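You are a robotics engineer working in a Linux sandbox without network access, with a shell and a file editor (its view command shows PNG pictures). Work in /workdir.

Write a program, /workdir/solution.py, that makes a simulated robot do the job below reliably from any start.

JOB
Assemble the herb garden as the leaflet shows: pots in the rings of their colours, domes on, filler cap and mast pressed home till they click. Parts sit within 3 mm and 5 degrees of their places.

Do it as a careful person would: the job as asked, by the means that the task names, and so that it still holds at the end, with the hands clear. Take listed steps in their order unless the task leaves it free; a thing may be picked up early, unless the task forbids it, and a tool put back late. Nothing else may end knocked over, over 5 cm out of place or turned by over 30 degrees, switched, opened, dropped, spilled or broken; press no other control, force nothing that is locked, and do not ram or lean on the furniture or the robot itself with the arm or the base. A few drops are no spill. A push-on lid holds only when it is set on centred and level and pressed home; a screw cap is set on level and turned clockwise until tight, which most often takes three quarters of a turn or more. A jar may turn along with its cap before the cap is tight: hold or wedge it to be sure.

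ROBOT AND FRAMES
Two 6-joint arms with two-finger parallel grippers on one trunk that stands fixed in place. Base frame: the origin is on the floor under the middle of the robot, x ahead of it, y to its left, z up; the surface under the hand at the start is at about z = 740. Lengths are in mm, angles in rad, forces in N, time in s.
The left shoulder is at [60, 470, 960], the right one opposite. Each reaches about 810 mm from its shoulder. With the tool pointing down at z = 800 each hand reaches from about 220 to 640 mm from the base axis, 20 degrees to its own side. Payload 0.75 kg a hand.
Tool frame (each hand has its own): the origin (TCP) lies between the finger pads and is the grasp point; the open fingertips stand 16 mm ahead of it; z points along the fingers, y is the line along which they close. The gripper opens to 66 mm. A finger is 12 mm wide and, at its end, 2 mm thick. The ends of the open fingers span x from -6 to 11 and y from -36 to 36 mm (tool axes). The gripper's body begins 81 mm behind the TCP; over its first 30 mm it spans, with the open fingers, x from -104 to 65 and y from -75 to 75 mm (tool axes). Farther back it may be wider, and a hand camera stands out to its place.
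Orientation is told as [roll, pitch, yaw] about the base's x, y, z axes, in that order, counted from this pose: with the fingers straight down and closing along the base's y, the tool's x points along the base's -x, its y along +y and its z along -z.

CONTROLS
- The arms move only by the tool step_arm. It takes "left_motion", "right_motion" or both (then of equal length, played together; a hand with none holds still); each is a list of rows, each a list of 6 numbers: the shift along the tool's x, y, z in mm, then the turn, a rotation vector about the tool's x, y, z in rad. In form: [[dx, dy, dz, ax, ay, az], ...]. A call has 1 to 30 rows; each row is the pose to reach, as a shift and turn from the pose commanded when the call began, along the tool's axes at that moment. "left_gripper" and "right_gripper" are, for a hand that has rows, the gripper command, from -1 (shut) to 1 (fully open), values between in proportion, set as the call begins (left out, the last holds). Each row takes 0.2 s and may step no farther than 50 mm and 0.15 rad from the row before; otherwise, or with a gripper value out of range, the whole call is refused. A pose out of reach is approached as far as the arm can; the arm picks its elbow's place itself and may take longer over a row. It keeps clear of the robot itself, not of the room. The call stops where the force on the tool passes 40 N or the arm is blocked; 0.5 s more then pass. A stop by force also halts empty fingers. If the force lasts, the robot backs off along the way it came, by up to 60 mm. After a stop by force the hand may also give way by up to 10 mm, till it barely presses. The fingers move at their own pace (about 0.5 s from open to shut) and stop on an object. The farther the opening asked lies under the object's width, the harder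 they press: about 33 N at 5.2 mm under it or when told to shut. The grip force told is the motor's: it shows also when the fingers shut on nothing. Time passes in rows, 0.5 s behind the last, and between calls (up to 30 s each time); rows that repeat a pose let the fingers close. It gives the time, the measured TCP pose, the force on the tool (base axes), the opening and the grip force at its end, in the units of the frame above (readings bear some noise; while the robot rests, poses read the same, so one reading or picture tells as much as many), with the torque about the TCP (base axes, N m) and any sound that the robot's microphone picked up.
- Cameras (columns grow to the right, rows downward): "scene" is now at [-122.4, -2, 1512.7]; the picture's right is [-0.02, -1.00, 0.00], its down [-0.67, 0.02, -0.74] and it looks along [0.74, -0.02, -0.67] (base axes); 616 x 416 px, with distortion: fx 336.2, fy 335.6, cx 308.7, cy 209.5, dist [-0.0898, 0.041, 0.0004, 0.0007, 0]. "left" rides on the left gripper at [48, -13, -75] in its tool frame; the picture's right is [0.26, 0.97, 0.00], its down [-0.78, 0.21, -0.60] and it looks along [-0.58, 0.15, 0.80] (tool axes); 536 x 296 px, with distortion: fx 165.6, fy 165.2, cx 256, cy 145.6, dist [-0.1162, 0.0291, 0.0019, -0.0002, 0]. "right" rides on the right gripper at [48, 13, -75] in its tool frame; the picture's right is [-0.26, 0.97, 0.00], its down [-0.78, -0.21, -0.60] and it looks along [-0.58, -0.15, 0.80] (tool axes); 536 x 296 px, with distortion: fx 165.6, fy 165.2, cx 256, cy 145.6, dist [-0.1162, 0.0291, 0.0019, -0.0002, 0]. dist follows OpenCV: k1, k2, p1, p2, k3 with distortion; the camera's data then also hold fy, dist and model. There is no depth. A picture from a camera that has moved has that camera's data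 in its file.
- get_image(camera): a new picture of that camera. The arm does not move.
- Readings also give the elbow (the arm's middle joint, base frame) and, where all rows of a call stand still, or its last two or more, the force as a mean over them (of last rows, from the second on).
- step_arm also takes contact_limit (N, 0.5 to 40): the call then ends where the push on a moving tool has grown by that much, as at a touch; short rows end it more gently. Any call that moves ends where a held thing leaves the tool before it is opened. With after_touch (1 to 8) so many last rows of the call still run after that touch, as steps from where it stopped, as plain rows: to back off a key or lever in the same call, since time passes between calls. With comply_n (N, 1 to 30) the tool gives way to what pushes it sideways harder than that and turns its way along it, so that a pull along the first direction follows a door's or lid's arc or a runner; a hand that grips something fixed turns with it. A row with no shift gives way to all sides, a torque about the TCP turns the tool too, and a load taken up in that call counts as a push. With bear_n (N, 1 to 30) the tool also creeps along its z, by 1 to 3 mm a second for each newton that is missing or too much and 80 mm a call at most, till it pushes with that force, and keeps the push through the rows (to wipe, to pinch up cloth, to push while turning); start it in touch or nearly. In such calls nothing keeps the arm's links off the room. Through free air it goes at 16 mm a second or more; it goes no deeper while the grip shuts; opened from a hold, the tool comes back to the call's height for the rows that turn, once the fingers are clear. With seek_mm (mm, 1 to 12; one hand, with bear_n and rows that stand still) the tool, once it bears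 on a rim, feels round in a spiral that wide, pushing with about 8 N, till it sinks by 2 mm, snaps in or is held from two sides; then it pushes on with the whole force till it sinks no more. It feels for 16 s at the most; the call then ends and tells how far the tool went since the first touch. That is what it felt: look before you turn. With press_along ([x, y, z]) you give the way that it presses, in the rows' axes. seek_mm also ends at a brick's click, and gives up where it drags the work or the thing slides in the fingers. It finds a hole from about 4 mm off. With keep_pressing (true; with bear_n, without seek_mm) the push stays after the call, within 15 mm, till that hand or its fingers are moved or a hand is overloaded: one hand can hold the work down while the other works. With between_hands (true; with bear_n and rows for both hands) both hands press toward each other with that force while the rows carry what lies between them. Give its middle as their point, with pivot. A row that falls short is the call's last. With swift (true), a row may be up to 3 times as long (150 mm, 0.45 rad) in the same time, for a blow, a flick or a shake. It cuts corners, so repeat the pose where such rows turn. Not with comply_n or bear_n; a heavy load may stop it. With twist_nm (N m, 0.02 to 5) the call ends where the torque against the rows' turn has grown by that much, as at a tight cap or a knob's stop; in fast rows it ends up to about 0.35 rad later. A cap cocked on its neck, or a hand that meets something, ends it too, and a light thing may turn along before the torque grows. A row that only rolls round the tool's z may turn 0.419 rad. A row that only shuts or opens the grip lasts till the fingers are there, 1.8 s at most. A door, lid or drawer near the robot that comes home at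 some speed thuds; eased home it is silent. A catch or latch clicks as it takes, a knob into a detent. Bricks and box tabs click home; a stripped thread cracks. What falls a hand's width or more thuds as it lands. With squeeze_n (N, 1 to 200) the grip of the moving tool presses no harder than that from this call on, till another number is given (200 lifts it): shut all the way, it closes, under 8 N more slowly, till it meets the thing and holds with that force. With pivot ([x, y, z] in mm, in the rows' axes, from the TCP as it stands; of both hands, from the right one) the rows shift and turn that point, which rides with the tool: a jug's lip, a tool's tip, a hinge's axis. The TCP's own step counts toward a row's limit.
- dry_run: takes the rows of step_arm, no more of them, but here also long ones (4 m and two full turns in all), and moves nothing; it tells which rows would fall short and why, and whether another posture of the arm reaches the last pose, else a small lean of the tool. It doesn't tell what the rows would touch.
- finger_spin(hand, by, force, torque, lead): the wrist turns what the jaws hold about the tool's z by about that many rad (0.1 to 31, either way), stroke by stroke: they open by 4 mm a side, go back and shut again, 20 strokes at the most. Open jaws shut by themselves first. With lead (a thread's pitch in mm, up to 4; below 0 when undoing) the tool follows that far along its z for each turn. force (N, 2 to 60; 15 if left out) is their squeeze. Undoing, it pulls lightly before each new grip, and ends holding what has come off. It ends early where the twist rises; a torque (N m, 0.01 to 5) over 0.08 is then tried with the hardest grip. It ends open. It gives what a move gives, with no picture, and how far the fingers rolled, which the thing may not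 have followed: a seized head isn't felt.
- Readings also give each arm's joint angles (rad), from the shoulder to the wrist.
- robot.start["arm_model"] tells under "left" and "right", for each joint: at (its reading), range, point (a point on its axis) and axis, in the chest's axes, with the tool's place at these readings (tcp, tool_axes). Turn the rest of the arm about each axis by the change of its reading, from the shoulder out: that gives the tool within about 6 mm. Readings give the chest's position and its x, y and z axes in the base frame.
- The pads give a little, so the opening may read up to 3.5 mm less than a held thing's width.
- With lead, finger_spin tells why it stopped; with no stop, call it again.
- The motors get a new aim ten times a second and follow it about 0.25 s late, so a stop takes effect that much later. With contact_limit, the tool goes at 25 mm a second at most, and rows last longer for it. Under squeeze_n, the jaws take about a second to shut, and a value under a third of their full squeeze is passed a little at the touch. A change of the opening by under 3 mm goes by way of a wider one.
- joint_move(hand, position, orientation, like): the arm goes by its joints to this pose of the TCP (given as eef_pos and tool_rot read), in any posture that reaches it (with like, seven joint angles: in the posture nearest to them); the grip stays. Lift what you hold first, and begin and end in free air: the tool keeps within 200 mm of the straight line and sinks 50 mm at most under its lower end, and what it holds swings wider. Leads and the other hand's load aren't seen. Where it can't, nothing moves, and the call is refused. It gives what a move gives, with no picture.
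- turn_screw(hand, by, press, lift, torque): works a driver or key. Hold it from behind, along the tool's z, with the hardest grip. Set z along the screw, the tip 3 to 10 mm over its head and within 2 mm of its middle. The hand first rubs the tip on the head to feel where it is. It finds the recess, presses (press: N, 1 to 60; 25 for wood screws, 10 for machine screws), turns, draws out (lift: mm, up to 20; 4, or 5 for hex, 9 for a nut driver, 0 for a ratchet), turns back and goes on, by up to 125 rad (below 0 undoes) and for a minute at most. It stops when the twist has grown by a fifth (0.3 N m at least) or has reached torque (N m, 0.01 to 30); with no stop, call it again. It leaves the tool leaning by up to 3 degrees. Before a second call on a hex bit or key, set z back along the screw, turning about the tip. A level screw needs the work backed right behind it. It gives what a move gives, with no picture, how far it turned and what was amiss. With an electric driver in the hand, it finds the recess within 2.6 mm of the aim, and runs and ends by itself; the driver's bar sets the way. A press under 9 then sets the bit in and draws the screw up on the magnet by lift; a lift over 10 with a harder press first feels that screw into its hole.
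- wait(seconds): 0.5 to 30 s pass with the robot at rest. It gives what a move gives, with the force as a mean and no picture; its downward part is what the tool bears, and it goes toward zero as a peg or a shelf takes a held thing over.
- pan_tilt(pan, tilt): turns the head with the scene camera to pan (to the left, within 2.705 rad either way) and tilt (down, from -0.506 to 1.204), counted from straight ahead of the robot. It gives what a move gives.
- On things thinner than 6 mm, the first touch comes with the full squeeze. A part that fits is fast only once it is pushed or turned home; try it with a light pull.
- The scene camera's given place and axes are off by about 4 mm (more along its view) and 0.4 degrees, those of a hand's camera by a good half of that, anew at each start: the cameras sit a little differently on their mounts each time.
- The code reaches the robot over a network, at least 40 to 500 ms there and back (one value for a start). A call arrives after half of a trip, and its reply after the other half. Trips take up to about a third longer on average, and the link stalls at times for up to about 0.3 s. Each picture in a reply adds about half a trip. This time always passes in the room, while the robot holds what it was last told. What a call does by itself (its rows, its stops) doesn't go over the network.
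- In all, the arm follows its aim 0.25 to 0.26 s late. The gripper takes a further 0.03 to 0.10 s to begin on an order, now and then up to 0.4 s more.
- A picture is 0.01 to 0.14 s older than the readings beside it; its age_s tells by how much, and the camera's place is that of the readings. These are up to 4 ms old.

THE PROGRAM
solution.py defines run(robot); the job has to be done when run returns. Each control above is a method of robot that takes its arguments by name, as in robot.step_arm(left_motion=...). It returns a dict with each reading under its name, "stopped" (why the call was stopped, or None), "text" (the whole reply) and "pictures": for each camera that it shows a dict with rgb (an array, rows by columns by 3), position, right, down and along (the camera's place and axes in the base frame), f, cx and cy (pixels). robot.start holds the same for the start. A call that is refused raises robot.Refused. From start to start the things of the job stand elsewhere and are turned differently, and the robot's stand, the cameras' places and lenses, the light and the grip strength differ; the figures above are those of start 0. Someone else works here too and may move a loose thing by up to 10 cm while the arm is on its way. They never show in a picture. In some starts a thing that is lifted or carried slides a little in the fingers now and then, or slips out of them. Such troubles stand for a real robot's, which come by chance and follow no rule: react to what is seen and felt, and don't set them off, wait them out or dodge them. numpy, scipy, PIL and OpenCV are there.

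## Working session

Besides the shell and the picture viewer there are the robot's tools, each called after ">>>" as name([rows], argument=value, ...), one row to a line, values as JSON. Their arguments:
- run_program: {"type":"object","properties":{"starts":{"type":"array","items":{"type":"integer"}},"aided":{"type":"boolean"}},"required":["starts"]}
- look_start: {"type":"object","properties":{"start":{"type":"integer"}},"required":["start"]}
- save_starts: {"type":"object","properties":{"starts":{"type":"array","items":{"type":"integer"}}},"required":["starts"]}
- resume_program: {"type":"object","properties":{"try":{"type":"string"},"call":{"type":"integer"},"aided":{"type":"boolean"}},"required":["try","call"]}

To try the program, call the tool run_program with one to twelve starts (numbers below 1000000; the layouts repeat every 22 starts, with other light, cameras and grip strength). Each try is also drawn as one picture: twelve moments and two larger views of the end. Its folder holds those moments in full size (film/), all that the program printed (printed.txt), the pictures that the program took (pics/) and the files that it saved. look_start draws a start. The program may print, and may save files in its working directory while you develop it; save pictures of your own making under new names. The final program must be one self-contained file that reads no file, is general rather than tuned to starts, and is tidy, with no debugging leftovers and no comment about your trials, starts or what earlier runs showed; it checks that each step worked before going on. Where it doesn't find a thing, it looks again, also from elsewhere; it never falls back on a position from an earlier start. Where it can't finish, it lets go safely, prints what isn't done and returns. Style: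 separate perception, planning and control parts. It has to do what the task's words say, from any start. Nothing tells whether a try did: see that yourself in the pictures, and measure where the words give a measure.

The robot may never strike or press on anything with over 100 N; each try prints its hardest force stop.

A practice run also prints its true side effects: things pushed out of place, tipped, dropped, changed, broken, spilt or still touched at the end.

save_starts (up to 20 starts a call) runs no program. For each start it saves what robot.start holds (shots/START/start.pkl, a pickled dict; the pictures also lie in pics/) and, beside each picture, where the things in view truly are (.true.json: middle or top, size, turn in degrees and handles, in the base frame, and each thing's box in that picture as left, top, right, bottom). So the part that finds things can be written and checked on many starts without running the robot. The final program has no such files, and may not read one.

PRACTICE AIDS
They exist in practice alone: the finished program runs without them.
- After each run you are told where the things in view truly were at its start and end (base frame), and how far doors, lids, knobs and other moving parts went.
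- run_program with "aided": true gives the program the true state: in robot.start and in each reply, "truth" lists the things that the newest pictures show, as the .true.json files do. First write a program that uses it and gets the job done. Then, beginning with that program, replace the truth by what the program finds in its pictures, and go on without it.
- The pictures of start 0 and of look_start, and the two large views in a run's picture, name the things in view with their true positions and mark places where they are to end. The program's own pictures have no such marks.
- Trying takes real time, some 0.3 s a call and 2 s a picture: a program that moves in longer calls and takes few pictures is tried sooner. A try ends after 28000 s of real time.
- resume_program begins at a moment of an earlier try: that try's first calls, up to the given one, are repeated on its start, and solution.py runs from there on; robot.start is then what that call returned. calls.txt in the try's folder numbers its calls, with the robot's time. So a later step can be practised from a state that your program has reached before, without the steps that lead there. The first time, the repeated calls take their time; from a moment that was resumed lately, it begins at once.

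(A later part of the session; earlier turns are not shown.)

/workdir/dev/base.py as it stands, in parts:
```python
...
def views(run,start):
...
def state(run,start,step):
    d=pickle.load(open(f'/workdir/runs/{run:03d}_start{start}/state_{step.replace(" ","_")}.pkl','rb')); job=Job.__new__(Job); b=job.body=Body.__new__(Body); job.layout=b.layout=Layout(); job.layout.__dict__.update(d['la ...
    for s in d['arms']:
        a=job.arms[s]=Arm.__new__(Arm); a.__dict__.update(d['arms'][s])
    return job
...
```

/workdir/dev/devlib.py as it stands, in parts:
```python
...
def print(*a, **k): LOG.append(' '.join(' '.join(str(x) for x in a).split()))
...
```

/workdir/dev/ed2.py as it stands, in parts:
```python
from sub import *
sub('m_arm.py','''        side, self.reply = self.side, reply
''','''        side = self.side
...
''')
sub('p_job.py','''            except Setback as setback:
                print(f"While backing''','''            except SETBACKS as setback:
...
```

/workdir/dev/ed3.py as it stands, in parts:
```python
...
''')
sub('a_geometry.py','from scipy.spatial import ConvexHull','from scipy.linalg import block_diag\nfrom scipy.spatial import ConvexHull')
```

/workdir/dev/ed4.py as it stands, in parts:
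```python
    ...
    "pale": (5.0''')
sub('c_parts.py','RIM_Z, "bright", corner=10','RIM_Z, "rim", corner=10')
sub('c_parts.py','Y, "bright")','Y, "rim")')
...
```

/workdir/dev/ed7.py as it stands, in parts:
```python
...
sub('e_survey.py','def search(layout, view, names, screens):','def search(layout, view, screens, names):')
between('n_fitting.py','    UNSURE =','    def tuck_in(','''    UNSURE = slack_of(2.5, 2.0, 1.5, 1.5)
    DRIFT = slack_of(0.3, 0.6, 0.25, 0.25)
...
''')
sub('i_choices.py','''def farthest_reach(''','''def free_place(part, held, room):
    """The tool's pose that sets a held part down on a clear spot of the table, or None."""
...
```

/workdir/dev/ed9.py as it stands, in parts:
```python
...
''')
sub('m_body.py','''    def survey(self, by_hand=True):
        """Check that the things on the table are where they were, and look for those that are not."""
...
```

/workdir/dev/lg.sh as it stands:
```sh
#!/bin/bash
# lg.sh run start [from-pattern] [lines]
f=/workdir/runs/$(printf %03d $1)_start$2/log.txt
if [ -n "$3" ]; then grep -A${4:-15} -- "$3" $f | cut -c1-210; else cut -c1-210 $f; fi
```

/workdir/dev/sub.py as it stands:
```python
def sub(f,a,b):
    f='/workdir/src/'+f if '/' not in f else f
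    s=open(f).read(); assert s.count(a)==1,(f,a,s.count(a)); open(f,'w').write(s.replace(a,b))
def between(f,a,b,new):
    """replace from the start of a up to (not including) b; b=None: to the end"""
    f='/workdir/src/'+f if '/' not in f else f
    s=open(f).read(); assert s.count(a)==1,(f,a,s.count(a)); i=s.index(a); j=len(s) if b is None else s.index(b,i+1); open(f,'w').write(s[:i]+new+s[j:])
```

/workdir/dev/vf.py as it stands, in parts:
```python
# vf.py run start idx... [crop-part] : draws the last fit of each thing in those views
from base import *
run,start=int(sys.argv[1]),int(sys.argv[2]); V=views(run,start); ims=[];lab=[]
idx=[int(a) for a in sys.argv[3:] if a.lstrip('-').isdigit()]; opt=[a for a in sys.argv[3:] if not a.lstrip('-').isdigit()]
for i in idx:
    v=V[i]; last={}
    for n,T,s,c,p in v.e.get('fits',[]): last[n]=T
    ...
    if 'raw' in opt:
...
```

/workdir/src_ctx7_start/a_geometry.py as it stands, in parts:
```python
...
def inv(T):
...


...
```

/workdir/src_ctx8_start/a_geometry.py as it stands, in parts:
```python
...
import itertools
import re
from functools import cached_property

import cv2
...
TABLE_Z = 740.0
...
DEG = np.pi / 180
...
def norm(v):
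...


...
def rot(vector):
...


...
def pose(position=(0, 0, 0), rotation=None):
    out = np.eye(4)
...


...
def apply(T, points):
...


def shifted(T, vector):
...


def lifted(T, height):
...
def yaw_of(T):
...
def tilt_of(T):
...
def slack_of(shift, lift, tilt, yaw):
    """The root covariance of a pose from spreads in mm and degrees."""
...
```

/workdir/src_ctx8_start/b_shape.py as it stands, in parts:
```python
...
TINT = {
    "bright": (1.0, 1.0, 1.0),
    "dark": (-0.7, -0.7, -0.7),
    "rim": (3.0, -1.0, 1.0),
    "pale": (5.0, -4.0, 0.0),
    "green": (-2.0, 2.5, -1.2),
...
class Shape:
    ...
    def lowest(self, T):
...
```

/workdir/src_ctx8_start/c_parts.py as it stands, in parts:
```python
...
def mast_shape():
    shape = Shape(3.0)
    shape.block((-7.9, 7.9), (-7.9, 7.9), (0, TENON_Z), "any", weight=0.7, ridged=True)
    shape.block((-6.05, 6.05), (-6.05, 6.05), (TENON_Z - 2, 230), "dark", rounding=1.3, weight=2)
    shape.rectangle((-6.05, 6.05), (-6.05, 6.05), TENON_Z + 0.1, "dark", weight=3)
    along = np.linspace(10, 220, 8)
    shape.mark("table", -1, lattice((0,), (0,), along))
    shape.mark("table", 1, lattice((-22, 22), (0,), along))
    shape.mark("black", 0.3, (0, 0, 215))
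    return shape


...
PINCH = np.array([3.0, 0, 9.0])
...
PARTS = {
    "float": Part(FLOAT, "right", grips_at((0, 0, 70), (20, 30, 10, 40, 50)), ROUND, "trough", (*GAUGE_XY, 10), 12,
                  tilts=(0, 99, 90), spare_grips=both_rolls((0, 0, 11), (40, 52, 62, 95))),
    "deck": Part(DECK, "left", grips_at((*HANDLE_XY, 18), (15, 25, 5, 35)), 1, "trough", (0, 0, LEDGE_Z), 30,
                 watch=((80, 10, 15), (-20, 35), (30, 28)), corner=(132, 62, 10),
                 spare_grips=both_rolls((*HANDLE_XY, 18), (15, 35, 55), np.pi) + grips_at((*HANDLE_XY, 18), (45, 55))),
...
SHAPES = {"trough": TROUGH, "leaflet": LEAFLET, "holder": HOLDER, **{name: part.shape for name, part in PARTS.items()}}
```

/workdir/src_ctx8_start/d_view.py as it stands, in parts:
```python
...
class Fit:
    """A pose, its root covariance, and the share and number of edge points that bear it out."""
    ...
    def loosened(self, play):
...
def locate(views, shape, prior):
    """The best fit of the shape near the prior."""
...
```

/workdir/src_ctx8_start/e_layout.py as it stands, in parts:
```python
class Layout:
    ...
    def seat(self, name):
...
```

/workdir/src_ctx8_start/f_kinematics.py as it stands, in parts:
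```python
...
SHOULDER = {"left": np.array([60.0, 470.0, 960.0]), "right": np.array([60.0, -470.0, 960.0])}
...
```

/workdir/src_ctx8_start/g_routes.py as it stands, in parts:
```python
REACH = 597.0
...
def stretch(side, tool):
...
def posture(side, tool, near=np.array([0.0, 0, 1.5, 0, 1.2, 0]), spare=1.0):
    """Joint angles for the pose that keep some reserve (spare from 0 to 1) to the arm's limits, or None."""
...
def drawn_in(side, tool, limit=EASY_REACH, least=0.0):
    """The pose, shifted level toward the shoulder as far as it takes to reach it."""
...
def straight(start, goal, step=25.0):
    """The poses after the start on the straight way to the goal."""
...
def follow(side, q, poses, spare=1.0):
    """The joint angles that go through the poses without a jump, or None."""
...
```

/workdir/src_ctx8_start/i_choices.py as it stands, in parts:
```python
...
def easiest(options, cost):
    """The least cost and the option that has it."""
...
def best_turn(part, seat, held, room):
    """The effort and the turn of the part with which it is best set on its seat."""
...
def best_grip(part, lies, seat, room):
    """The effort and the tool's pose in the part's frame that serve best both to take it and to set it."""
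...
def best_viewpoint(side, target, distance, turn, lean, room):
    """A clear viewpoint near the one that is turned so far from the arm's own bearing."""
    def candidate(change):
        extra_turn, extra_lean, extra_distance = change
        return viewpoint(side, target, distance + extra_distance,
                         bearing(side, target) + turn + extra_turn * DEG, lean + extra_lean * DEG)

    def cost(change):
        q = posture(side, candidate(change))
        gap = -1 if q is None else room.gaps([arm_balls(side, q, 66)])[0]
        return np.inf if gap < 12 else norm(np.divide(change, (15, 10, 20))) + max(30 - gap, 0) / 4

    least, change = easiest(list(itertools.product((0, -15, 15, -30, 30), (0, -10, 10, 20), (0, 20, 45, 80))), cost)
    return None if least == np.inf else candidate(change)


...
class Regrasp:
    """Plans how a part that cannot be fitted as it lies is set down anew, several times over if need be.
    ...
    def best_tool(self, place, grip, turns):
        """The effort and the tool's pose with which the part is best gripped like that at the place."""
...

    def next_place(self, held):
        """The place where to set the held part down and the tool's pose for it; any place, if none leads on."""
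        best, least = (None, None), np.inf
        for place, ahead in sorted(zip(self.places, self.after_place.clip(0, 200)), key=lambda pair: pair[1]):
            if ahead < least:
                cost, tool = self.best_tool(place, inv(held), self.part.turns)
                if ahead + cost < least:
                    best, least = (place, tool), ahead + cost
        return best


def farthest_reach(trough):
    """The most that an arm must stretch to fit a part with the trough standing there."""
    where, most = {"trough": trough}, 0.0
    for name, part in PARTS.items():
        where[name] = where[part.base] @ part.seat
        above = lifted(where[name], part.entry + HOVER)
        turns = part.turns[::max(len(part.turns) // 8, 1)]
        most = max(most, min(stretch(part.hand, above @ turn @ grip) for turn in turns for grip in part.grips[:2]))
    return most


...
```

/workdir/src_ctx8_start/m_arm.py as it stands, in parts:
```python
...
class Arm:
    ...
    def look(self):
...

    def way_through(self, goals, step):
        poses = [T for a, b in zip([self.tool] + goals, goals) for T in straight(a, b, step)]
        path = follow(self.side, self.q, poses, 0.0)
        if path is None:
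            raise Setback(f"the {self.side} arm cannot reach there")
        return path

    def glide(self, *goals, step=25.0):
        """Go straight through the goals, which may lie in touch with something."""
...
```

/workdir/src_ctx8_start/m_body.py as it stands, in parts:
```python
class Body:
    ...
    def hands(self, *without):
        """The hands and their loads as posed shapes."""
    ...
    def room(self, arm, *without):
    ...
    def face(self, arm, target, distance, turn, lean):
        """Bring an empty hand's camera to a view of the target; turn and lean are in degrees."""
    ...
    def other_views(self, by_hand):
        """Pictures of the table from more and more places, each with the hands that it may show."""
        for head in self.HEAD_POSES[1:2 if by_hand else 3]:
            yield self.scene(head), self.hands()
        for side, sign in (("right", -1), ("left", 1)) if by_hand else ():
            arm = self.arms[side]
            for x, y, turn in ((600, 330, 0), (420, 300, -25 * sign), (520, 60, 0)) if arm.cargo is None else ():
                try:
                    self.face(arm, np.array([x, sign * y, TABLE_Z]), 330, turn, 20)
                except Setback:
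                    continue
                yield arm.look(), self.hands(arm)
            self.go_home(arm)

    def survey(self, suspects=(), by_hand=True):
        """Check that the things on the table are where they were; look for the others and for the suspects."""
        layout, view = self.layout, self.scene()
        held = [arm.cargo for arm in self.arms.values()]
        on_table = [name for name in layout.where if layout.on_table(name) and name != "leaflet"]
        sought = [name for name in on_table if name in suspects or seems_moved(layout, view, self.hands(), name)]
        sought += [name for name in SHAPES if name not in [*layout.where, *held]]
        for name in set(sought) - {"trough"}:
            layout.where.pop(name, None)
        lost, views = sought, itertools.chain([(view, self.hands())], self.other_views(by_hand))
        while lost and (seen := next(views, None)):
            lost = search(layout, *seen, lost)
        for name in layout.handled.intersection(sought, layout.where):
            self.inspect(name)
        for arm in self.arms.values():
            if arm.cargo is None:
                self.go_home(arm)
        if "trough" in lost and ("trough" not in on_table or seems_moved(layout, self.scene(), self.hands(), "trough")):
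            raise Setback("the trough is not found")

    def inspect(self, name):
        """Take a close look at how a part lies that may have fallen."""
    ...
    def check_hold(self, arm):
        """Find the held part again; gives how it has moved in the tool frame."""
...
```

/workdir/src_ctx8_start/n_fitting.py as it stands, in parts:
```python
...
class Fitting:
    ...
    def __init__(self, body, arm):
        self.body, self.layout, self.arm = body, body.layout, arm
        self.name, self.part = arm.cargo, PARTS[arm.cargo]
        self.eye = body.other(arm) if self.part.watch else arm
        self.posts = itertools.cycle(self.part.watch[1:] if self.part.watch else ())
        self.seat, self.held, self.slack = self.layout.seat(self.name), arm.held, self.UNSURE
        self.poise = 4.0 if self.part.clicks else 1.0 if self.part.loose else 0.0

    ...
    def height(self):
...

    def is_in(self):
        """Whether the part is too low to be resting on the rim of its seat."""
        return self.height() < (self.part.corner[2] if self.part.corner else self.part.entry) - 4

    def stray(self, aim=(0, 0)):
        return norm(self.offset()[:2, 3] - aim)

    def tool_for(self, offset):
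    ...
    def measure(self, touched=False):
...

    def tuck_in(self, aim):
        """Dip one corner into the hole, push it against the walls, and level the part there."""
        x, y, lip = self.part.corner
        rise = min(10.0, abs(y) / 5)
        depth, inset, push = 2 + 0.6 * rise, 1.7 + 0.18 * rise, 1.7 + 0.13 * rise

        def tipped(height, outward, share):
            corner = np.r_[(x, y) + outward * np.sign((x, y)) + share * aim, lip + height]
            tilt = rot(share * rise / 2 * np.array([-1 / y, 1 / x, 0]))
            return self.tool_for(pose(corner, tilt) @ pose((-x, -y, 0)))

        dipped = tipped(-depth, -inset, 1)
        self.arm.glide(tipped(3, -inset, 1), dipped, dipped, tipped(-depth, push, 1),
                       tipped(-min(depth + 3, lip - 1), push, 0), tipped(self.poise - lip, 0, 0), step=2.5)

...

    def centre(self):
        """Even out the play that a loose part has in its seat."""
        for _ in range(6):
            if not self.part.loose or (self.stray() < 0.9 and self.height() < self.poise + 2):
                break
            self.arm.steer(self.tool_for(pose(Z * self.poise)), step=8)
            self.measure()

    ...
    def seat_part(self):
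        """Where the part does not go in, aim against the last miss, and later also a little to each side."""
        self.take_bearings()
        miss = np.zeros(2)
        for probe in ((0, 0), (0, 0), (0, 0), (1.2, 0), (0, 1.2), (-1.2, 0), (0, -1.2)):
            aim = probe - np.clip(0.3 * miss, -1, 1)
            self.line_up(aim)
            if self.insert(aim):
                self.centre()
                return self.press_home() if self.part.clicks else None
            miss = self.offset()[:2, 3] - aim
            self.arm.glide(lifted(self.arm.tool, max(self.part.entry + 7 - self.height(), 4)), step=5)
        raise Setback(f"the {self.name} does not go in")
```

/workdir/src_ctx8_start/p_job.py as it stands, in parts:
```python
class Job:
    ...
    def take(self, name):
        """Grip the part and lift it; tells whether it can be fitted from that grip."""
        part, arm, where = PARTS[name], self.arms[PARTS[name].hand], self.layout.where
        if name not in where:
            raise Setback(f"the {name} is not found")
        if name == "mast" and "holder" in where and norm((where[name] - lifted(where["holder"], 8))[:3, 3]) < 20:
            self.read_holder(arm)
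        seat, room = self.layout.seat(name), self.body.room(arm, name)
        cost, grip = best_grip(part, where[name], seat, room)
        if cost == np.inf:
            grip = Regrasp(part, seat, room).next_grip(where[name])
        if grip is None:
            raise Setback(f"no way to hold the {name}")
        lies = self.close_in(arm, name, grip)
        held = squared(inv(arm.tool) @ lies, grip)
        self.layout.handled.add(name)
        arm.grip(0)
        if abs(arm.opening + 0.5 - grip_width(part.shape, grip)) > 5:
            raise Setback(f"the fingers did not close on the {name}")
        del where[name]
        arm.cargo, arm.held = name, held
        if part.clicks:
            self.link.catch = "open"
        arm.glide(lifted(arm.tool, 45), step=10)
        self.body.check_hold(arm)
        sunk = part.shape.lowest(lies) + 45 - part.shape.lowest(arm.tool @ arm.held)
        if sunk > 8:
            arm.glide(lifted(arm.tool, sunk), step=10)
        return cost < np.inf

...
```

```bash
cd /workdir/dev; cat > t1.py <<'E'
from base import *
job=state(31,333,'green dome1'); arm=job.arms['right']; part=PARTS['green dome']; seat=job.layout.seat('green dome')
print(job.layout.where['trough'][:3,3], yaw_of(job.layout.where['trough'])/DEG)
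held=arm.held@inv(best_turn(part,seat,arm.held,job.body.room(arm))[1])
tool=seat@inv(held); print('stretch',stretch('right',tool),posture('right',tool), 'lean',np.arccos(-tool[2,2])/DEG)
for x,y in ((-16,16),(16,-16),(16,16),(-16,-16)):
    rise=3.2; tilt=rot(rise/2*np.array([-1/y,1/x,0])); T=seat@pose((x,y,11),tilt)@pose((-x,-y,0))@inv(held)
    print(x,y,stretch('right',T),posture('right',T,spare=0))
job=state(31,329,'green pot2'); arm=job.arms['right']; W=job.layout.where
print({n:T[:3,3].round() for n,T in W.items()}, arm.tool[:3,3])
print(W.get('green pot'))
V=views(31,329); v=V[66]; print([ (t['name'],t['centre'],t['tilt'],t['yaw']) for t in v.e['truth'] if 'pot' in t['name']]); print([(n,T[:3,3],tilt_of(T)/DEG,s,c) for n,T,s,c,p in v.e['fits'] if n=='green pot' and s>0.6])
E
python t1.py
```

```text
[360.4   0.8 740. ] -90.10195927694932
stretch 573.5284717919969 [ 1.06  0.93  0.85 -0.01  0.97  0.02] lean 22.635453973155467
-16 16 606.7543099141168 None
16 -16 545.0652811435416 [ 1.08  0.79  1.1  -0.08  0.72  0.07]
16 16 567.1168045014243 [ 1.01  0.88  0.92  0.18  0.92 -0.08]
-16 -16 584.7706084579245 [ 1.11  0.97  0.73 -0.17  1.1   0.09]
{'trough': array([361.,  -2., 740.]), 'yellow pot': array([ 550., -231.,  740.]), 'purple pot': array([ 375., -326.,  740.]), 'lamp': array([695., 310., 740.]), 'leaflet': array([ 789., -136.,  740.]), 'mast': array([ 636., -271.,  748.]), 'green dome': array([ 646., -462.,  740.]), 'yellow dome': array([ 692., -356.,  740.]), 'purple dome': array([ 457., -466.,  740.]), 'float': array([ 392., -105.,  750.]), 'deck': array([361.,  -2., 802.]), 'cap': array([ 334., -106.,  808.]), 'green pot': array([ 324., -388.,  759.]), 'holder': array([ 638., -270.,  740.])} [ 341.03 -469.76 1035.26]
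[[  -0.21    0.17   -0.96  324.42]
 [  -0.98   -0.04    0.21 -388.37]
 [   0.      0.98    0.17  759.09]
 [   0.      0.      0.      1.  ]]
[('pot deck', [362.0, 3.0, 817.0], 0, -89.0), ('basil pot', [292.0, -380.0, 766.0], 80, -101.0), ('thyme pot', [553.0, -227.0, 777.0], 0, -91.0), ('sage pot', [378.0, -323.0, 777.0], 0, -84.0)]
[('green pot', array([ 324.42, -388.37,  759.09]), 79.99786527095902, 0.7102403812777249, 144), ('green pot', array([ 323.13, -391.81,  759.1 ]), 79.99736685216443, 0.6441072690875712, 132), ('green pot', array([ 325.43, -382.12,  759.1 ]), 79.99718340818953, 0.7550197681998659, 153)]
```

```bash
cd /workdir/dev; cat sub.py; cat > t1.py <<'E'
from base import *
import time
job=state(31,329,'green pot2'); arm=job.arms['right']; W=job.layout.where; name='green pot'; part=PARTS[name]
seat, room = job.layout.seat(name), job.body.room(arm, name)
print(best_grip(part,W[name],seat,room)[0]); t=time.time()
R=Regrasp(part,seat,room); print(time.time()-t, R.after_grip)
print([R.best_tool(W[name],g,part.turns)[0] for g in R.grips])
for g in R.grips:
    for t in part.turns:
        T=W[name]@t@g
        if T[2,2]<-0.4 and abs(T[2,1])<0.2:
            w=T[:3,3]-200*T[:3,2]-SHOULDER['right']; print(T[:3,2],'wrist',norm(w),norm(w[:2]),posture('right',T))
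E
python t1.py
```

```text
def sub(f,a,b):
    f='/workdir/src/'+f if '/' not in f else f
    s=open(f).read(); assert s.count(a)==1,(f,a,s.count(a)); open(f,'w').write(s.replace(a,b))
def between(f,a,b,new):
    """replace from the start of a up to (not including) b; b=None: to the end"""
    f='/workdir/src/'+f if '/' not in f else f
    s=open(f).read(); assert s.count(a)==1,(f,a,s.count(a)); i=s.index(a); j=len(s) if b is None else s.index(b,i+1); open(f,'w').write(s[:i]+new+s[j:])
inf
9.148071050643921 [ 7.37  5.19 11.51  6.89  8.2  13.13 13.   15.   15.78 12.73 12.71 15.8  15.34]
[inf, inf, inf, inf, inf, inf, inf, inf, np.float64(4.766835809153855), inf, inf, inf, np.float64(3.6840075269973984)]
[ 0.85 -0.18 -0.5 ] wrist 162.31697281090283 135.7292654883414 None
[ 0.75 -0.16 -0.64] wrist 149.63805824878494 137.56861277699352 None
[ 0.63 -0.14 -0.77] wrist 147.59882772563813 143.92053197144728 None
[ 0.49 -0.11 -0.87] wrist 156.6742262212671 156.25735811863186 None
[ 0.69 -0.15 -0.71] wrist 149.50620625875888 142.07162584406447 None
[ 0.49 -0.11 -0.87] wrist 160.55178784278976 160.04680358538184 None
[ 0.25 -0.05 -0.97] wrist 191.58827494786328 191.38242652533455 None
[-0.  0. -1.] wrist 233.22708031309958 232.62289176808432 None
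[ 0.69 -0.15 -0.71] wrist 149.4979323153085 143.38389315079368 None
[ 0.49 -0.11 -0.87] wrist 163.15069566774994 162.86066303253116 None
[ 0.25 -0.05 -0.97] wrist 195.79008023005835 195.5119788764475 None
[ 0.  0. -1.] wrist 238.1135246812652 237.52176620113863 None
```

```bash
cd /workdir/dev; ./lg.sh 31 334 "v213 holds" 50 | cut -c1-170; cat > t1.py <<'E'
from base import *
import time
for st in ('mast1','mast2','mast3','mast4','mast5'):
    job=state(31,334,st); arm=job.arms['right']; W=job.layout.where; name='mast'; part=PARTS[name]
    seat, room = job.layout.seat(name), job.body.room(arm)
    g=inv(arm.held); print(st,arm.tool[:3,3],'grip z in part',g[:3,2],'pinch',apply(g,PINCH),'tilt',tilt_of(arm.tool@arm.held)/DEG, best_turn(part,seat,arm.held,room)[0])
    if st in('mast1','mast3'):
        R=Regrasp(part,seat,room); print(len(R.places), R.next_place(arm.held)[0])
E
python t1.py
```

```text
v213 holds mast opening 15.2 tilt 14.3 slip [-14.29 -0.04 1.2 ] 7.8 mast 0.37/32 | mast 0.53/54 | mast 0.55/59
v214 off [ 6.08 4.18 39.25] rot [-15.23 -3.72 -0.17] F [0.0, 2.9, 10.3] trough 0.90/177 | mast 0.80/172 TRUE [-29.57 -7.61 38. ] tilt 16
v215 holds mast opening 15.2 tilt 19.7 slip [-10.81 -0.25 3.58] 8.9 mast 0.52/48 | mast 0.70/70 | mast 0.72/76
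v216 off [ 4.79 3.14 45.77] rot [-19.91 -5.06 0.63] F [-4.1, -1.0, 15.9] trough 0.90/178 | mast 0.77/166 | mast 0.77/167 TRUE [-37.49 -9.13 37. ] tilt 20
v217 holds mast opening 15.3 tilt 26.4 slip [-10.26 -0.82 3.77] 8.7 mast 0.38/30 | mast 0.68/75 | mast 0.79/72
v218 off [11.82 7.52 37.39] rot [-26.93 -6.34 -0.1 ] F [1.8, 5.6, 8.7] trough 0.92/175 | mast 0.84/145 TRUE [-52.06 -12.81 32. ] tilt 29
v219 holds mast opening 15.3 tilt 33.0 slip [-3.86 -1.74 2.77] 9.9 mast 0.66/62 | mast 0.77/87 | mast 0.74/70
v220 off [13.31 9.46 39.56] rot [-32.56 -6.37 0.23] F [3.0, 5.1, 12.3] trough 0.83/143 | mast 0.66/121 | mast 0.63/117 TRUE [-62.5 -13.05 26. ] tilt 35
mast, attempt 1: the mast does not click
SETBACK
v221 holds mast opening 15.4 tilt 34.2 slip [ 0.71 -0.91 1.27] 1.5 mast 0.68/86 | mast 0.72/86
v222 holds mast opening 15.3 tilt 32.9 slip [-4.13 1.6 0.51] 1.7 mast 0.75/68 | mast 0.87/80 | mast 0.88/81
While backing off: no room to put the mast down
While backing off: no clear way for the right arm
== mast1: call 482, t=862
v223 search ['trough', 'holder'] missing ['holder']
v224 search ['holder'] missing ['holder']
mast, attempt 2: no clear way for the right arm
SETBACK
v225 holds mast opening 15.3 tilt 32.7 slip [-0.01 0.4 -0.14] 0.1 mast 0.78/66 | mast 0.81/68
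v226 holds mast opening 15.3 tilt 33.4 slip [-0.11 0.21 -0.24] 0.2 mast 0.77/63 | mast 0.83/72
While backing off: no room to put the mast down
While backing off: no clear way for the right arm
== mast2: call 490, t=877
v227 search ['trough', 'holder'] missing ['holder']
v228 search ['holder'] missing ['holder']
mast, attempt 3: no clear way for the right arm
SETBACK
v229 holds mast opening 15.3 tilt 32.9 slip [ 0. 0.1 -0.04] 0.2 mast 0.80/66
v230 holds mast opening 15.3 tilt 33.6 slip [-0.16 0.11 -0.16] 0.1 mast 0.69/58 | mast 0.80/66
While backing off: no room to put the mast down
While backing off: no clear way for the right arm
== mast3: call 499, t=898
v231 search ['trough', 'holder'] missing ['holder']
v232 search ['holder'] missing ['holder']
mast, attempt 4: no clear way for the right arm
SETBACK
v233 holds mast opening 15.3 tilt 32.9 slip [-0.09 0.01 -0.09] 0.2 mast 0.58/52 | mast 0.62/56
v234 holds mast opening 15.3 tilt 33.9 slip [-0.13 0.39 -0.34] 0.3 mast 0.70/60 | mast 0.66/58
While backing off: no room to put the mast down
While backing off: no clear way for the right arm
== mast4: call 508, t=919
v235 search ['trough', 'holder'] missing []
v236 holds mast opening 15.3 tilt 0.1 slip [0.14 0.02 0.15] 0.1 mast 0.89/79
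v237 off [ 3.2 -11.05 70.56] rot [-1.07 1.54 1.78] F [-1.9, -1.2, 0.6] trough 0.95/182 | mast 0.67/143 | mast 0.67/144 TRUE [ 5.24 -4.71 76. ] tilt 2
v238 off [ 8.38 -7.54 69.5 ] rot [-1.95 1.03 1.77] F [-1.4, -0.6, 0.7] trough 0.84/139 | mast 0.89/109 TRUE [ 5.24 -4.71 75. ] tilt 2
v239 holds mast opening 15.3 tilt 0.6 slip [-0.01 0.24 -0.05] 0.1 mast 0.74/53 | mast 0.79/68
[520 step_arm] ['the right wrist leant on something, up to 37 N', 'stops so far: 1', 'stopped in row 4 (right hand): the arm was blocked (hand on something outside); the 
mast, attempt 5: stopped in row 4 (right hand): the arm was blocked (hand on something outside); the commanded pose is now the measured one
SETBACK
[521 wait] ['stops so far: 1']
mast1 [448.68   0.43 944.22] grip z in part [-0.82 -0.01  0.57] pinch [-1.99 -3.37 96.26] tilt 32.94472330835069 inf
92 None
mast2 [448.47   2.69 997.96] grip z in part [-0.82 -0.01  0.57] pinch [-2.39 -2.76 96.36] tilt 33.38350027631502 inf
mast3 [ 449.2     5.6  1057.83] grip z in part [-0.82 -0.01  0.57] pinch [-2.65 -2.57 96.34] tilt 33.61828958445863 inf
96 None
mast4 [ 451.44    7.4  1117.36] grip z in part [-0.82 -0.01  0.57] pinch [-3.14 -2.18 96.4 ] tilt 33.856495943850646 inf
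mast5 [440.12 -56.08 995.47] grip z in part [-0.82 -0.01  0.58] pinch [-3.55 -1.81 96.58] tilt 1.3204526351401593 inf
```

```bash
cd /workdir/dev; cat > t2.py <<'E'
from base import *
import copy
def variant(tint,w):
    s=mast_shape(); cr=[]
    for edge,faces,r,ridged in s.creases:
        if abs(edge[:,2]).max()<0.01:
            edge=edge.copy(); edge[:,9:12]=TINT[tint]; edge[:,12]=w
        cr.append((edge,faces,r,ridged))
    s.creases=cr; return s
S={'any':variant('any',0.7),'bright':variant('bright',0.7),'bright2':variant('bright',2),'none':variant('any',0.001)}
res={k:[] for k in S}
for st in (319,325,326,327,328,330,331,332,334,335):
    V=views(31,st); loc={k:[] for k in S}
    for i,v in enumerate(V):
        if v.tag!='mast' or v.hand!='left' or (st==334 and i>202): continue
        f=v.e.get('fits',[]); m=[x for x in f if x[0]=='mast']; t=[x for x in f if x[0]=='trough']
        tm=[x for x in v.e['truth'] if x['name']=='lamp mast']
        if not m or not t or not tm or 'trough' not in v.W: continue
        tr=apply(inv(v.W['trough']),tm[0]['centre'])
        if tr[2]-115-22<49: continue
        T0=m[-1][1].copy(); est=apply(inv(t[-1][1])@T0,(0,0,115)); T0=shifted(T0,t[-1][1][:3,:3]@(tr-est))
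        job=state(31,st,'mast'); W=job.layout.where
        v.screens=[(SHAPES[n],t[-1][1]@inv(W['trough'])@T) for n,T in W.items() if n in job.layout.fitted+['trough']]
        for k,s in S.items():
            fit=locate([v],s,Fit(T0,slack_of(1.5,2,0.7,0.7)))
            loc[k].append(np.r_[apply(inv(t[-1][1])@fit.T,(0,0,115))-tr,fit.support])
    print(st,len(loc['any']),*[ '%s %s sd %.1f'%(k,np.mean(loc[k],0),np.std(loc[k],0)[2]) for k in S])
    for k in S: res[k]+=loc[k]
for k in S: print(k,np.mean(res[k],0),np.std(res[k],0))
E
python t2.py
```

```text
319 7 any [0.08 0.53 1.8  0.79] sd 0.4 bright [-0.01  0.51  1.68  0.78] sd 0.6 bright2 [-0.3   0.61  1.41  0.78] sd 1.6 none [-0.17 -0.08  1.31  0.8 ] sd 0.4
325 8 any [-0.19  1.28  1.7   0.83] sd 0.7 bright [-0.18  1.28  1.71  0.83] sd 0.7 bright2 [-0.08  1.58  1.96  0.84] sd 0.7 none [-0.44  0.49  1.07  0.84] sd 0.4
326 5 any [0.21 1.15 0.89 0.81] sd 0.4 bright [0.22 1.18 0.91 0.81] sd 0.4 bright2 [0.32 1.53 1.18 0.79] sd 0.5 none [0.11 0.85 0.64 0.82] sd 0.4
327 5 any [-0.25  0.58  1.06  0.74] sd 0.9 bright [0.26 1.44 1.7  0.73] sd 0.8 bright2 [0.44 1.5  1.01 0.73] sd 2.5 none [-0.12  0.52  1.01  0.75] sd 0.8
328 5 any [-0.2   0.04  1.01  0.85] sd 0.5 bright [-0.17  0.82  1.48  0.85] sd 0.6 bright2 [-0.15  1.01  1.67  0.83] sd 0.6 none [-0.22  0.17  0.8   0.85] sd 0.5
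330 8 any [-0.15  1.22  1.3   0.77] sd 0.8 bright [-0.14  1.24  1.28  0.76] sd 0.8 bright2 [0.01 1.5  1.54 0.74] sd 0.7 none [-0.39  1.08  0.99  0.77] sd 0.8
331 8 any [0.21 0.12 0.18 0.76] sd 1.0 bright [0.35 0.88 0.65 0.75] sd 0.9 bright2 [0.42 1.71 0.73 0.75] sd 2.1 none [0.19 0.27 0.14 0.77] sd 0.5
332 5 any [-0.79  0.85  1.41  0.81] sd 0.5 bright [-0.81  0.88  1.27  0.78] sd 0.7 bright2 [-1.    0.53 -0.14  0.77] sd 2.4 none [-0.86  0.5   1.02  0.8 ] sd 0.6
334 45 any [0.49 0.82 0.65 0.69] sd 0.8 bright [0.61 0.98 0.82 0.68] sd 0.6 bright2 [0.89 1.49 1.24 0.67] sd 0.7 none [0.41 0.64 0.42 0.69] sd 0.5
335 7 any [0.19 0.9  0.58 0.81] sd 1.1 bright [0.24 0.83 0.8  0.8 ] sd 0.6 bright2 [0.86 1.53 1.63 0.78] sd 0.9 none [0.1  0.44 0.53 0.82] sd 0.6
any [0.17 0.79 0.9  0.75] [0.67 0.88 0.9  0.09]
bright [0.26 0.99 1.07 0.74] [0.61 0.7  0.78 0.09]
bright2 [0.44 1.39 1.26 0.73] [0.83 1.   1.29 0.08]
none [0.07 0.54 0.65 0.75] [0.57 0.5  0.63 0.09]
```

```bash
cd /workdir/dev; cat > p1.py <<'E'
from sub import *
sub('c_parts.py','''"any", weight=0.7, ridged=True)
''','''"any", weight=0.7, ridged=True)
    shape.creases = [crease for crease in shape.creases if crease[0][:, 2].any()]  # the foot looks like the socket
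''')
sub('i_choices.py','''    least, change = easiest(list(itertools.product((0, -15, 15, -30, 30), (0, -10, 10, 20), (0, 20, 45, 80))), cost)
    return None if least == np.inf else candidate(change)
''','''    for leans in ((0, -10, 10, 20), (-25, -40, -55)):
        least, change = easiest(list(itertools.product((0, -15, 15, -30, 30), leans, (0, 20, 45, 80))), cost)
        if least < np.inf:
            return candidate(change)
    return None
''')
between('i_choices.py','    def next_place(','\n\ndef farthest_reach','''    def next_place(self, held):
        """The place where to set the held part down and the tool's pose for it; any place, if none leads on.

        Where the fingers would meet the table first, they let go just above it.
        """
        best, least = (None, None), np.inf
        places = sorted(zip(self.places, self.after_place.clip(0, 200)), key=lambda pair: pair[1])
        for drop, (place, ahead) in itertools.product((0, 8), places):
            if ahead + 10 * drop < least:
                cost, tool = self.best_tool(lifted(place, drop), inv(held), self.part.turns)
                if ahead + 10 * drop + cost < least:
                    best, least = (place, tool), ahead + 10 * drop + cost
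        return best
''')
sub('m_body.py','''        for name in layout.handled.intersection(sought, layout.where):
            self.inspect(name)
''','''        for name in layout.handled.intersection(sought, layout.where):
            with suppress(Setback):
                self.inspect(name)
''')
sub('a_geometry.py','import re\n','import re\nfrom contextlib import suppress\n')
sub('m_body.py','''                try:
                    self.face(arm, np.array([x, sign * y, TABLE_Z]), 330, turn, 20)
                except Setback:
                    continue
                yield arm.look(), self.hands(arm)
''','''                with suppress(Setback):
                    self.face(arm, np.array([x, sign * y, TABLE_Z]), 330, turn, 20)
                    yield arm.look(), self.hands(arm)
''')
sub('n_fitting.py','''        self.poise = 4.0''','''        self.lip = self.part.corner[2] if self.part.corner else self.part.entry
        self.poise = 4.0''')
between('n_fitting.py','    def is_in(','    def stray(','''    def depth(self):
        return self.lip - self.height()

    def is_in(self):
        """Whether the part is too low to be resting on the rim of its seat."""
        return self.depth() > 4

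''')
between('n_fitting.py','    def tuck_in(','    def centre(','''    def tucking(self, aim, x, y):
        """The tool's poses that dip that corner into the hole, push it against the walls, and level the part there."""
        rise = min(10.0, abs(y) / 5)
        depth, inset, push = 2 + 0.6 * rise, 1.7 + 0.18 * rise, 1.7 + 0.13 * rise

        def tipped(height, outward, share):
            corner = np.r_[(x, y) + outward * np.sign((x, y)) + share * aim, self.lip + height]
            tilt = rot(share * rise / 2 * np.array([-1 / y, 1 / x, 0]))
            return self.tool_for(pose(corner, tilt) @ pose((-x, -y, 0)))

        dipped = tipped(-depth, -inset, 1)
        return [tipped(3, -inset, 1), dipped, dipped, tipped(-depth, push, 1),
                tipped(-min(depth + 3, self.lip - 1), push, 0), tipped(self.poise - self.lip, 0, 0)]

    def lower(self, aim):
        """Lower the part into its seat; if it has corners, by the first of them that the arm can dip."""
        part, arm = self.part, self.arm
        for signs in itertools.product((1, -1), repeat=2) if part.corner else ():
            way = self.tucking(aim, *np.multiply(part.corner[:2], signs))
            if arm.can_reach(way):
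                return arm.glide(*way, step=2.5)
        arm.glide(self.tool_for(pose((*aim, self.lip - 11) if part.watch else Z * self.poise)), step=4)

    def insert(self, aim):
        """Lower the part, and push it on the farther the surer it is in; tells whether it went in."""
        self.lower(aim)
        for extra in (0, 3, 6, 9):
            self.measure(touched=True)
            if self.height() < max(self.poise + 3.5, self.part.clicks * self.lip / 3):
                return True
            if not self.is_in():
                return False
            target = max(self.poise - extra, self.height() - 2.5 * self.depth())
            self.arm.glide(self.tool_for(pose(Z * target)), step=5)
        return self.depth() > self.lip / 3

''')
sub('n_fitting.py','''            self.arm.glide(lifted(self.arm.tool, max(self.part.entry + 7 - self.height(), 4)), step=5)
''','''            self.arm.glide(lifted(self.arm.tool, max(self.part.entry + 7 - self.height(), 4)), step=5)
            self.slack = Fit(self.seat, self.slack).loosened(0.5 * self.UNSURE).slack
''')
sub('m_arm.py','''    def way_through(self, goals, step):
        poses = [T for a, b in zip([self.tool] + goals, goals) for T in straight(a, b, step)]
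        path = follow(self.side, self.q, poses, 0.0)
        if path is None:
''','''    def trace(self, goals, step, spare):
        poses = [T for a, b in zip([self.tool] + goals, goals) for T in straight(a, b, step)]
        return follow(self.side, self.q, poses, spare)

    def can_reach(self, goals):
        return self.trace(goals, 2.5, 0.3) is not None

    def way_through(self, goals, step):
        path = self.trace(goals, step, 0.0)
        if path is None:
''')
sub('p_job.py','''            self.body.check_hold(arm)
            arm.glide(drawn_in(arm.side, lifted(arm.tool, PARTS[arm.cargo].entry + 10), REACH), step=8)
''','''            self.body.check_hold(arm)
            part, seat = PARTS[arm.cargo], self.layout.seat(arm.cargo)
            rise = part.entry + 10 - max(part.shape.lowest(arm.tool @ arm.held) - seat[2, 3], 0)
            arm.glide(drawn_in(arm.side, lifted(arm.tool, max(rise, 0)), REACH), step=8)
''')
E
python p1.py; cat e_slip.py e_tuck.py; cat ../runs/031_start333/calls.txt | sed -n 205,210p; grep "== " ../runs/031_start334/log.txt | tail -8
```

```text
RESUME = None
_carry = Job.carry_over
DROPPED = set(); RNG = [None]
CHANCE = {'float': .3, 'deck': .15, 'cap': .5, 'green pot': .3, 'yellow pot': .2, 'purple pot': .3, 'green dome': .3, 'yellow dome': .2, 'purple dome': .2, 'mast': .6, 'lamp': .8}
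def carry_over(self, arm):
    name = arm.cargo
    if RNG[0] is None: RNG[0] = np.random.default_rng(int(self.link.start['left_eef_pos'][0] * 10))
    if name not in DROPPED:
        DROPPED.add(name)
        if RNG[0].uniform() < CHANCE[name]:
            part, seat = PARTS[name], self.layout.seat(name)
            held = arm.held @ inv(best_turn(part, seat, arm.held, self.body.room(arm))[1])
            goal = drawn_in(arm.side, lifted(seat, part.entry + HOVER + 25) @ inv(held), REACH - 10)
            path = route(arm.side, arm.q, goal, self.body.room(arm), arm.opening, apply(arm.held, part.shape.hull_points()))
            if path:
                n = max(1, int(len(path) * RNG[0].uniform(0.1, 0.6))); arm.run(path[:n])
                tip = nudged(arm.tool, np.r_[0, 0, 0, RNG[0].normal(size=3) * 0.15])
                try: arm.glide(tip)
                except Setback: pass
                arm.grip(66); arm.grip(0); self.body.scene()
                print('DROPPED', name, 'from', arm.tool[:3, 3], _truth(self, name)); say('dropped', name)
                raise Setback('test drop')
    return _carry(self, arm)
Job.carry_over = carry_over
def assemble(self):
    for arm in self.arms.values(): arm.park()
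    bad = []
    for title, step in self.steps():
        if 'dome' in title and title.replace('dome', 'pot') in bad: continue
        if title in PARTS and PARTS[title].base in bad: continue
        if not (self.attempt(title, step) and self.secure()):
            bad.append(title); self.link.catch = None
            if title == 'calibration': break
    print('failed:', bad)
Job.assemble = assemble

def _tuck(self):
    x, y, lip = self.part.corner
    rise = min(10.0, abs(y) / 5)
    depth, push = 2 + 0.4 * rise, 2 if self.part.loose else 3
    def tipped(height, outward, share):
        corner = np.array([x + outward * np.sign(x), y + outward * np.sign(y), lip + height])
        return self.tool_for(pose(corner, rot(share * rise / 2 * np.array([-1 / y, 1 / x, 0]))) @ pose((-x, -y, 0)))
    stages = [(3, -2.2, 1), (-depth, -2.2, 1), (-depth, push, 1), (-depth - 3, push, 0), (self.poise - lip, 0, 0)]
    goals = [tipped(*s) for s in stages]
    for s, g in zip(stages, goals):
        self.arm.glide(g, step=2.5)
        print('   stage', s, 'tool err', deg(twist_between(g, self.arm.tool)), 'corner by arm', apply(self.offset(), (x, y, 0)) - (x, y, lip))
        self.measure(touched=True)
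        print('      corner seen', apply(self.offset(), (x, y, 0)) - (x, y, lip))
Fitting.tuck_in = _tuck
205 421.6 s step_arm
206 423.3 s step_arm
207 423.5 s get_image
208 429.6 s step_arm
209 429.8 s get_image
210 436.6 s step_arm
== yellow dome: call 266, t=489
== purple dome: call 289, t=537
== mast: call 324, t=597
== mast1: call 482, t=862
== mast2: call 490, t=877
== mast3: call 499, t=898
== mast4: call 508, t=919
== mast5: call 528, t=978
```

```bash
cd /workdir; for r in 026 028 029 030 031; do for f in runs/${r}_*/log.txt; do [ -f $f ] && grep -h "attempt [0-9]\|While backing" $f | sed "s|^|$(echo $f | cut -d/ -f2) |" | cut -c1-150; done; done | awk '{k=$1; c[k]++; if(c[k]<=3) print}'
```

```text
028_start313 calibration, attempt 1: the hands' cameras do not make out the trough
028_start314 deck, attempt 1: the deck is not where it was
028_start314 mast, attempt 1: the mast is not seen in the hand
028_start314 While backing off: no clear way for the right arm
028_start316 lamp, attempt 1: the left arm cannot reach there
028_start316 lamp, attempt 2: the lamp is not seen in the hand
028_start316 lamp, attempt 3: the lamp is not seen in the hand
028_start318 float, attempt 1: the float does not go in
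028_start319 purple dome, attempt 1: the purple dome is not found
028_start319 lamp, attempt 1: the mast is not where it was
028_start319 lamp, attempt 2: the mast is not where it was
028_start320 lamp, attempt 1: the lamp is not where it was
028_start321 deck, attempt 1: the deck does not go in
028_start323 deck, attempt 1: stopped in row 17 (left hand): the held thing left the tool; the commanded pose is now the measured one
028_start323 lamp, attempt 1: the lamp does not line up with its seat
031_start319 purple dome, attempt 1: the purple dome is not where it was
031_start325 green dome, attempt 1: the right arm cannot reach there
031_start325 green dome, attempt 2: the right arm cannot reach there
031_start325 green dome, attempt 3: the right arm cannot reach there
031_start327 deck, attempt 1: the deck is not where it was
031_start329 deck, attempt 1: the deck is not where it was
031_start329 green pot, attempt 1: stopped in row 6 (right hand): the held thing left the tool; the commanded pose is now the measured one
031_start329 green pot, attempt 2: no clear way for the right arm
031_start332 lamp, attempt 1: the mast is not where it was
031_start333 purple pot, attempt 1: the purple pot is not where it was
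031_start333 green dome, attempt 1: the right arm cannot reach there
031_start333 green dome, attempt 2: the right arm cannot reach there
031_start334 mast, attempt 1: the mast does not click
031_start334 While backing off: no room to put the mast down
031_start334 While backing off: no clear way for the right arm
```

```bash
cd /workdir; ls -d runs/02[4-9]* runs/030* | tr '\n' ' '; echo; dev/lg.sh 31 332 "== lamp:" 14; grep -l "trough has been moved\|trough is not\|trough did not" runs/*/log.txt; dev/lg.sh 31 325 "== mast:" 20
```

```text
runs/024_start1 runs/024_start10 runs/024_start11 runs/024_start5 runs/025_start1 runs/025_start10 runs/025_start11 runs/025_start5 runs/026_start200 runs/026_start201 runs/026_start202 runs/027_start301 runs/027_start302 runs/027_start303 runs/027_start304 runs/027_start305 runs/027_start306 runs/027_start307 runs/027_start308 runs/027_start309 runs/027_start310 runs/027_start311 runs/027_start312 runs/028_start313 runs/028_start314 runs/028_start315 runs/028_start316 runs/028_start317 runs/028_start318 runs/028_start319 runs/028_start320 runs/028_start321 runs/028_start322 runs/028_start323 runs/028_start324 runs/029_start321 runs/030_start303 runs/030_start313 runs/030_start318 runs/030_start319 runs/030_start320 runs/030_start323 
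== lamp: call 320, t=603
v144 close_in lamp [ 0.22 0.7 0.54 0.14 -0.03 -0.02] lean 34 lamp 0.79/157 | lamp 0.75/132 | lamp 0.68/111
v145 holds lamp opening 41.3 tilt 1.3 slip [-0.18 -0.15 -0.18] 0.6 lamp 0.65/75 | lamp 0.64/73
v146 holds lamp opening 41.3 tilt 0.7 slip [-0.48 0.13 0.52] 0.5 lamp 0.66/82 | lamp 0.66/80
v147 off [-2.75 -0.02 46.2 ] rot [-1.11 0.31 -0.43] F [3.8, -3.7, 0.8] trough 0.90/19 | mast 0.81/37 | lamp 0.95/158 TRUE [-2.78 0.02 45. ] tilt 1
v148 off [-3.62 0.42 46.89] rot [-0.66 -0.34 -0.19] F [2.6, -3.1, -0.4] trough 0.82/145 | mast 0.84/162 | lamp 0.71/139 | lamp 0.71/137 TRUE [-3.76 -0.17 46. ] tilt 1
v149 holds lamp opening 41.3 tilt 0.6 slip [-0.1 0. 0.05] 0.1 lamp 0.69/83 | lamp 0.69/83
v150 off [-0.14 -0.27 39.88] rot [-0.01 -0.14 0.15] F [1.1, -1.0, 1.6] trough 0.83/148 | mast 0.89/158 | lamp 0.65/127 | lamp 0.64/124 TRUE [ 0.36 -0.39 39. ] tilt 1
v151 off [ 0.46 0.35 33.42] rot [ 0.41 -0.01 -0.46] F [2.0, -0.2, 0.4] trough 0.83/145 | mast 0.85/150 | lamp 0.66/129 | lamp 0.66/128 TRUE [ 1.34 -0.2 32. ] tilt 1
lamp, attempt 1: the mast is not where it was
SETBACK trough 0.50/50 | mast 0.43/52
v153 holds lamp opening 41.3 tilt 1.8 slip [ 0.03 -0.03 -0.12] 0.1 lamp 0.68/94 | lamp 0.67/93
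== lamp1: call 352, t=663
v154 search ['trough', 'holder'] missing []
v155 holds lamp opening 41.3 tilt 0.6 slip [-0.01 0.05 0.23] 0.2 lamp 0.73/94 | lamp 0.72/93
== mast: call 432, t=782
v196 close_in mast [-1.18 0.07 -0.56 -0.16 0.21 0.09] lean 40 holder 0.97/75 | mast 0.97/104 | mast 0.86/112 | mast 0.90/108 | mast 0.88/107 | mast 0.91/115
v197 holds mast opening 15.4 tilt 0.9 slip [ 0.82 -0.48 -0.61] 0.1 mast 0.51/74 | mast 0.52/75
v198 holds mast opening 15.4 tilt 0.5 slip [ 1.14 0.24 -0.02] 0.4 mast 0.39/53 | mast 0.37/50
v199 off [-2.05 1.89 72.18] rot [ 0.38 -0.28 -0.05] F [-0.3, -0.7, 4.4] trough 0.90/173 | mast 0.81/156 TRUE [ 2.35 2.27 50. ] tilt 0
v200 off [ 1.45 3.72 70.83] rot [-0.07 -0.5 0.31] F [-0.4, -0.1, 4.2] trough 0.89/145 | mast 0.85/131 TRUE [ 1.37 2.08 50. ] tilt 1
v201 holds mast opening 15.4 tilt 0.9 slip [1.18 0.08 0.59] 1.3 mast 0.43/55 | mast 0.45/58
v202 off [ 1.51 1.62 62.19] rot [-1.48 -0.3 1.06] F [1.3, 0.4, 12.1] trough 0.88/143 | mast 0.29/40 | mast 0.97/145 | mast 0.96/145 TRUE [-0.6 1.69 50. ] tilt 2
v203 off [ 0.98 1.52 60.3 ] rot [-0.9 -0.05 0.13] F [0.3, -0.1, 10.8] trough 0.92/145 | mast 0.35/51 | mast 0.98/149 | mast 0.98/149 TRUE [-0.6 1.69 50. ] tilt 1
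v204 off [ 0.83 2.05 54.35] rot [-1.36 0.11 -0.81] F [0.1, -0.1, 12.2] trough 0.93/143 | mast 0.32/51 | mast 0.93/139 | mast 0.98/148 TRUE [-1.77 2.49 50. ] tilt 1
v205 off [-0.82 1.53 53.96] rot [-0.15 0.06 -0.43] F [2.8, 1.9, 15.0] trough 0.94/141 | mast 0.93/140 TRUE [ 0.2 2.87 50. ] tilt 1
v206 off [-1.03 0.26 54.36] rot [-0.15 0.2 -0.76] F [4.0, 2.1, 13.1] trough 0.93/139 | mast 0.91/138 TRUE [ 0.2 2.87 50. ] tilt 1
v207 off [-1.44 2.74 53.14] rot [-0.09 -0.29 -0.77] F [2.1, 2.2, 12.6] trough 0.95/158 | mast 0.92/187 TRUE [-0.6 1.69 50. ] tilt 1
v208 off [ 3.72 -0.01 39.49] rot [-0.9 -0.19 0.25] F [1.7, 1.0, 2.4] trough 0.94/156 | mast 0.80/169 TRUE [ 0.96 -1.06 37. ] tilt 1
v209 holds mast opening 15.4 tilt 0.5 slip [-0.41 4.56 2.69] 1.5 mast 0.86/68
v210 off [ 1.92 1.36 34.27] rot [-0.35 -0.73 -0.41] F [1.2, 0.9, 1.5] trough 0.97/161 | mast 0.82/165 TRUE [ 0.96 -1.06 33. ] tilt 1
v211 holds mast opening 15.4 tilt 0.9 slip [ 0.08 0.05 -0.26] 0.9 mast 0.81/67
v212 off [0.8 0.72 2.44] rot [ 1.28 0.79 -0.05] F [1.6, 0.5, 2.9] trough 0.96/160 | mast 0.73/137 | mast 0.73/136 TRUE [1.75 0.11 1. ] tilt 1
INSERT mast True
[479 step_arm] ['heard: snap']
[480 step_arm] ['heard: pop']
```

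```bash
cd /workdir/dev; python vf.py 31 332 147 148 152 156 all; cp ../m.png ../m1.png; python vf.py 31 325 196 197 198 209 all
```

```text
(no output)
```

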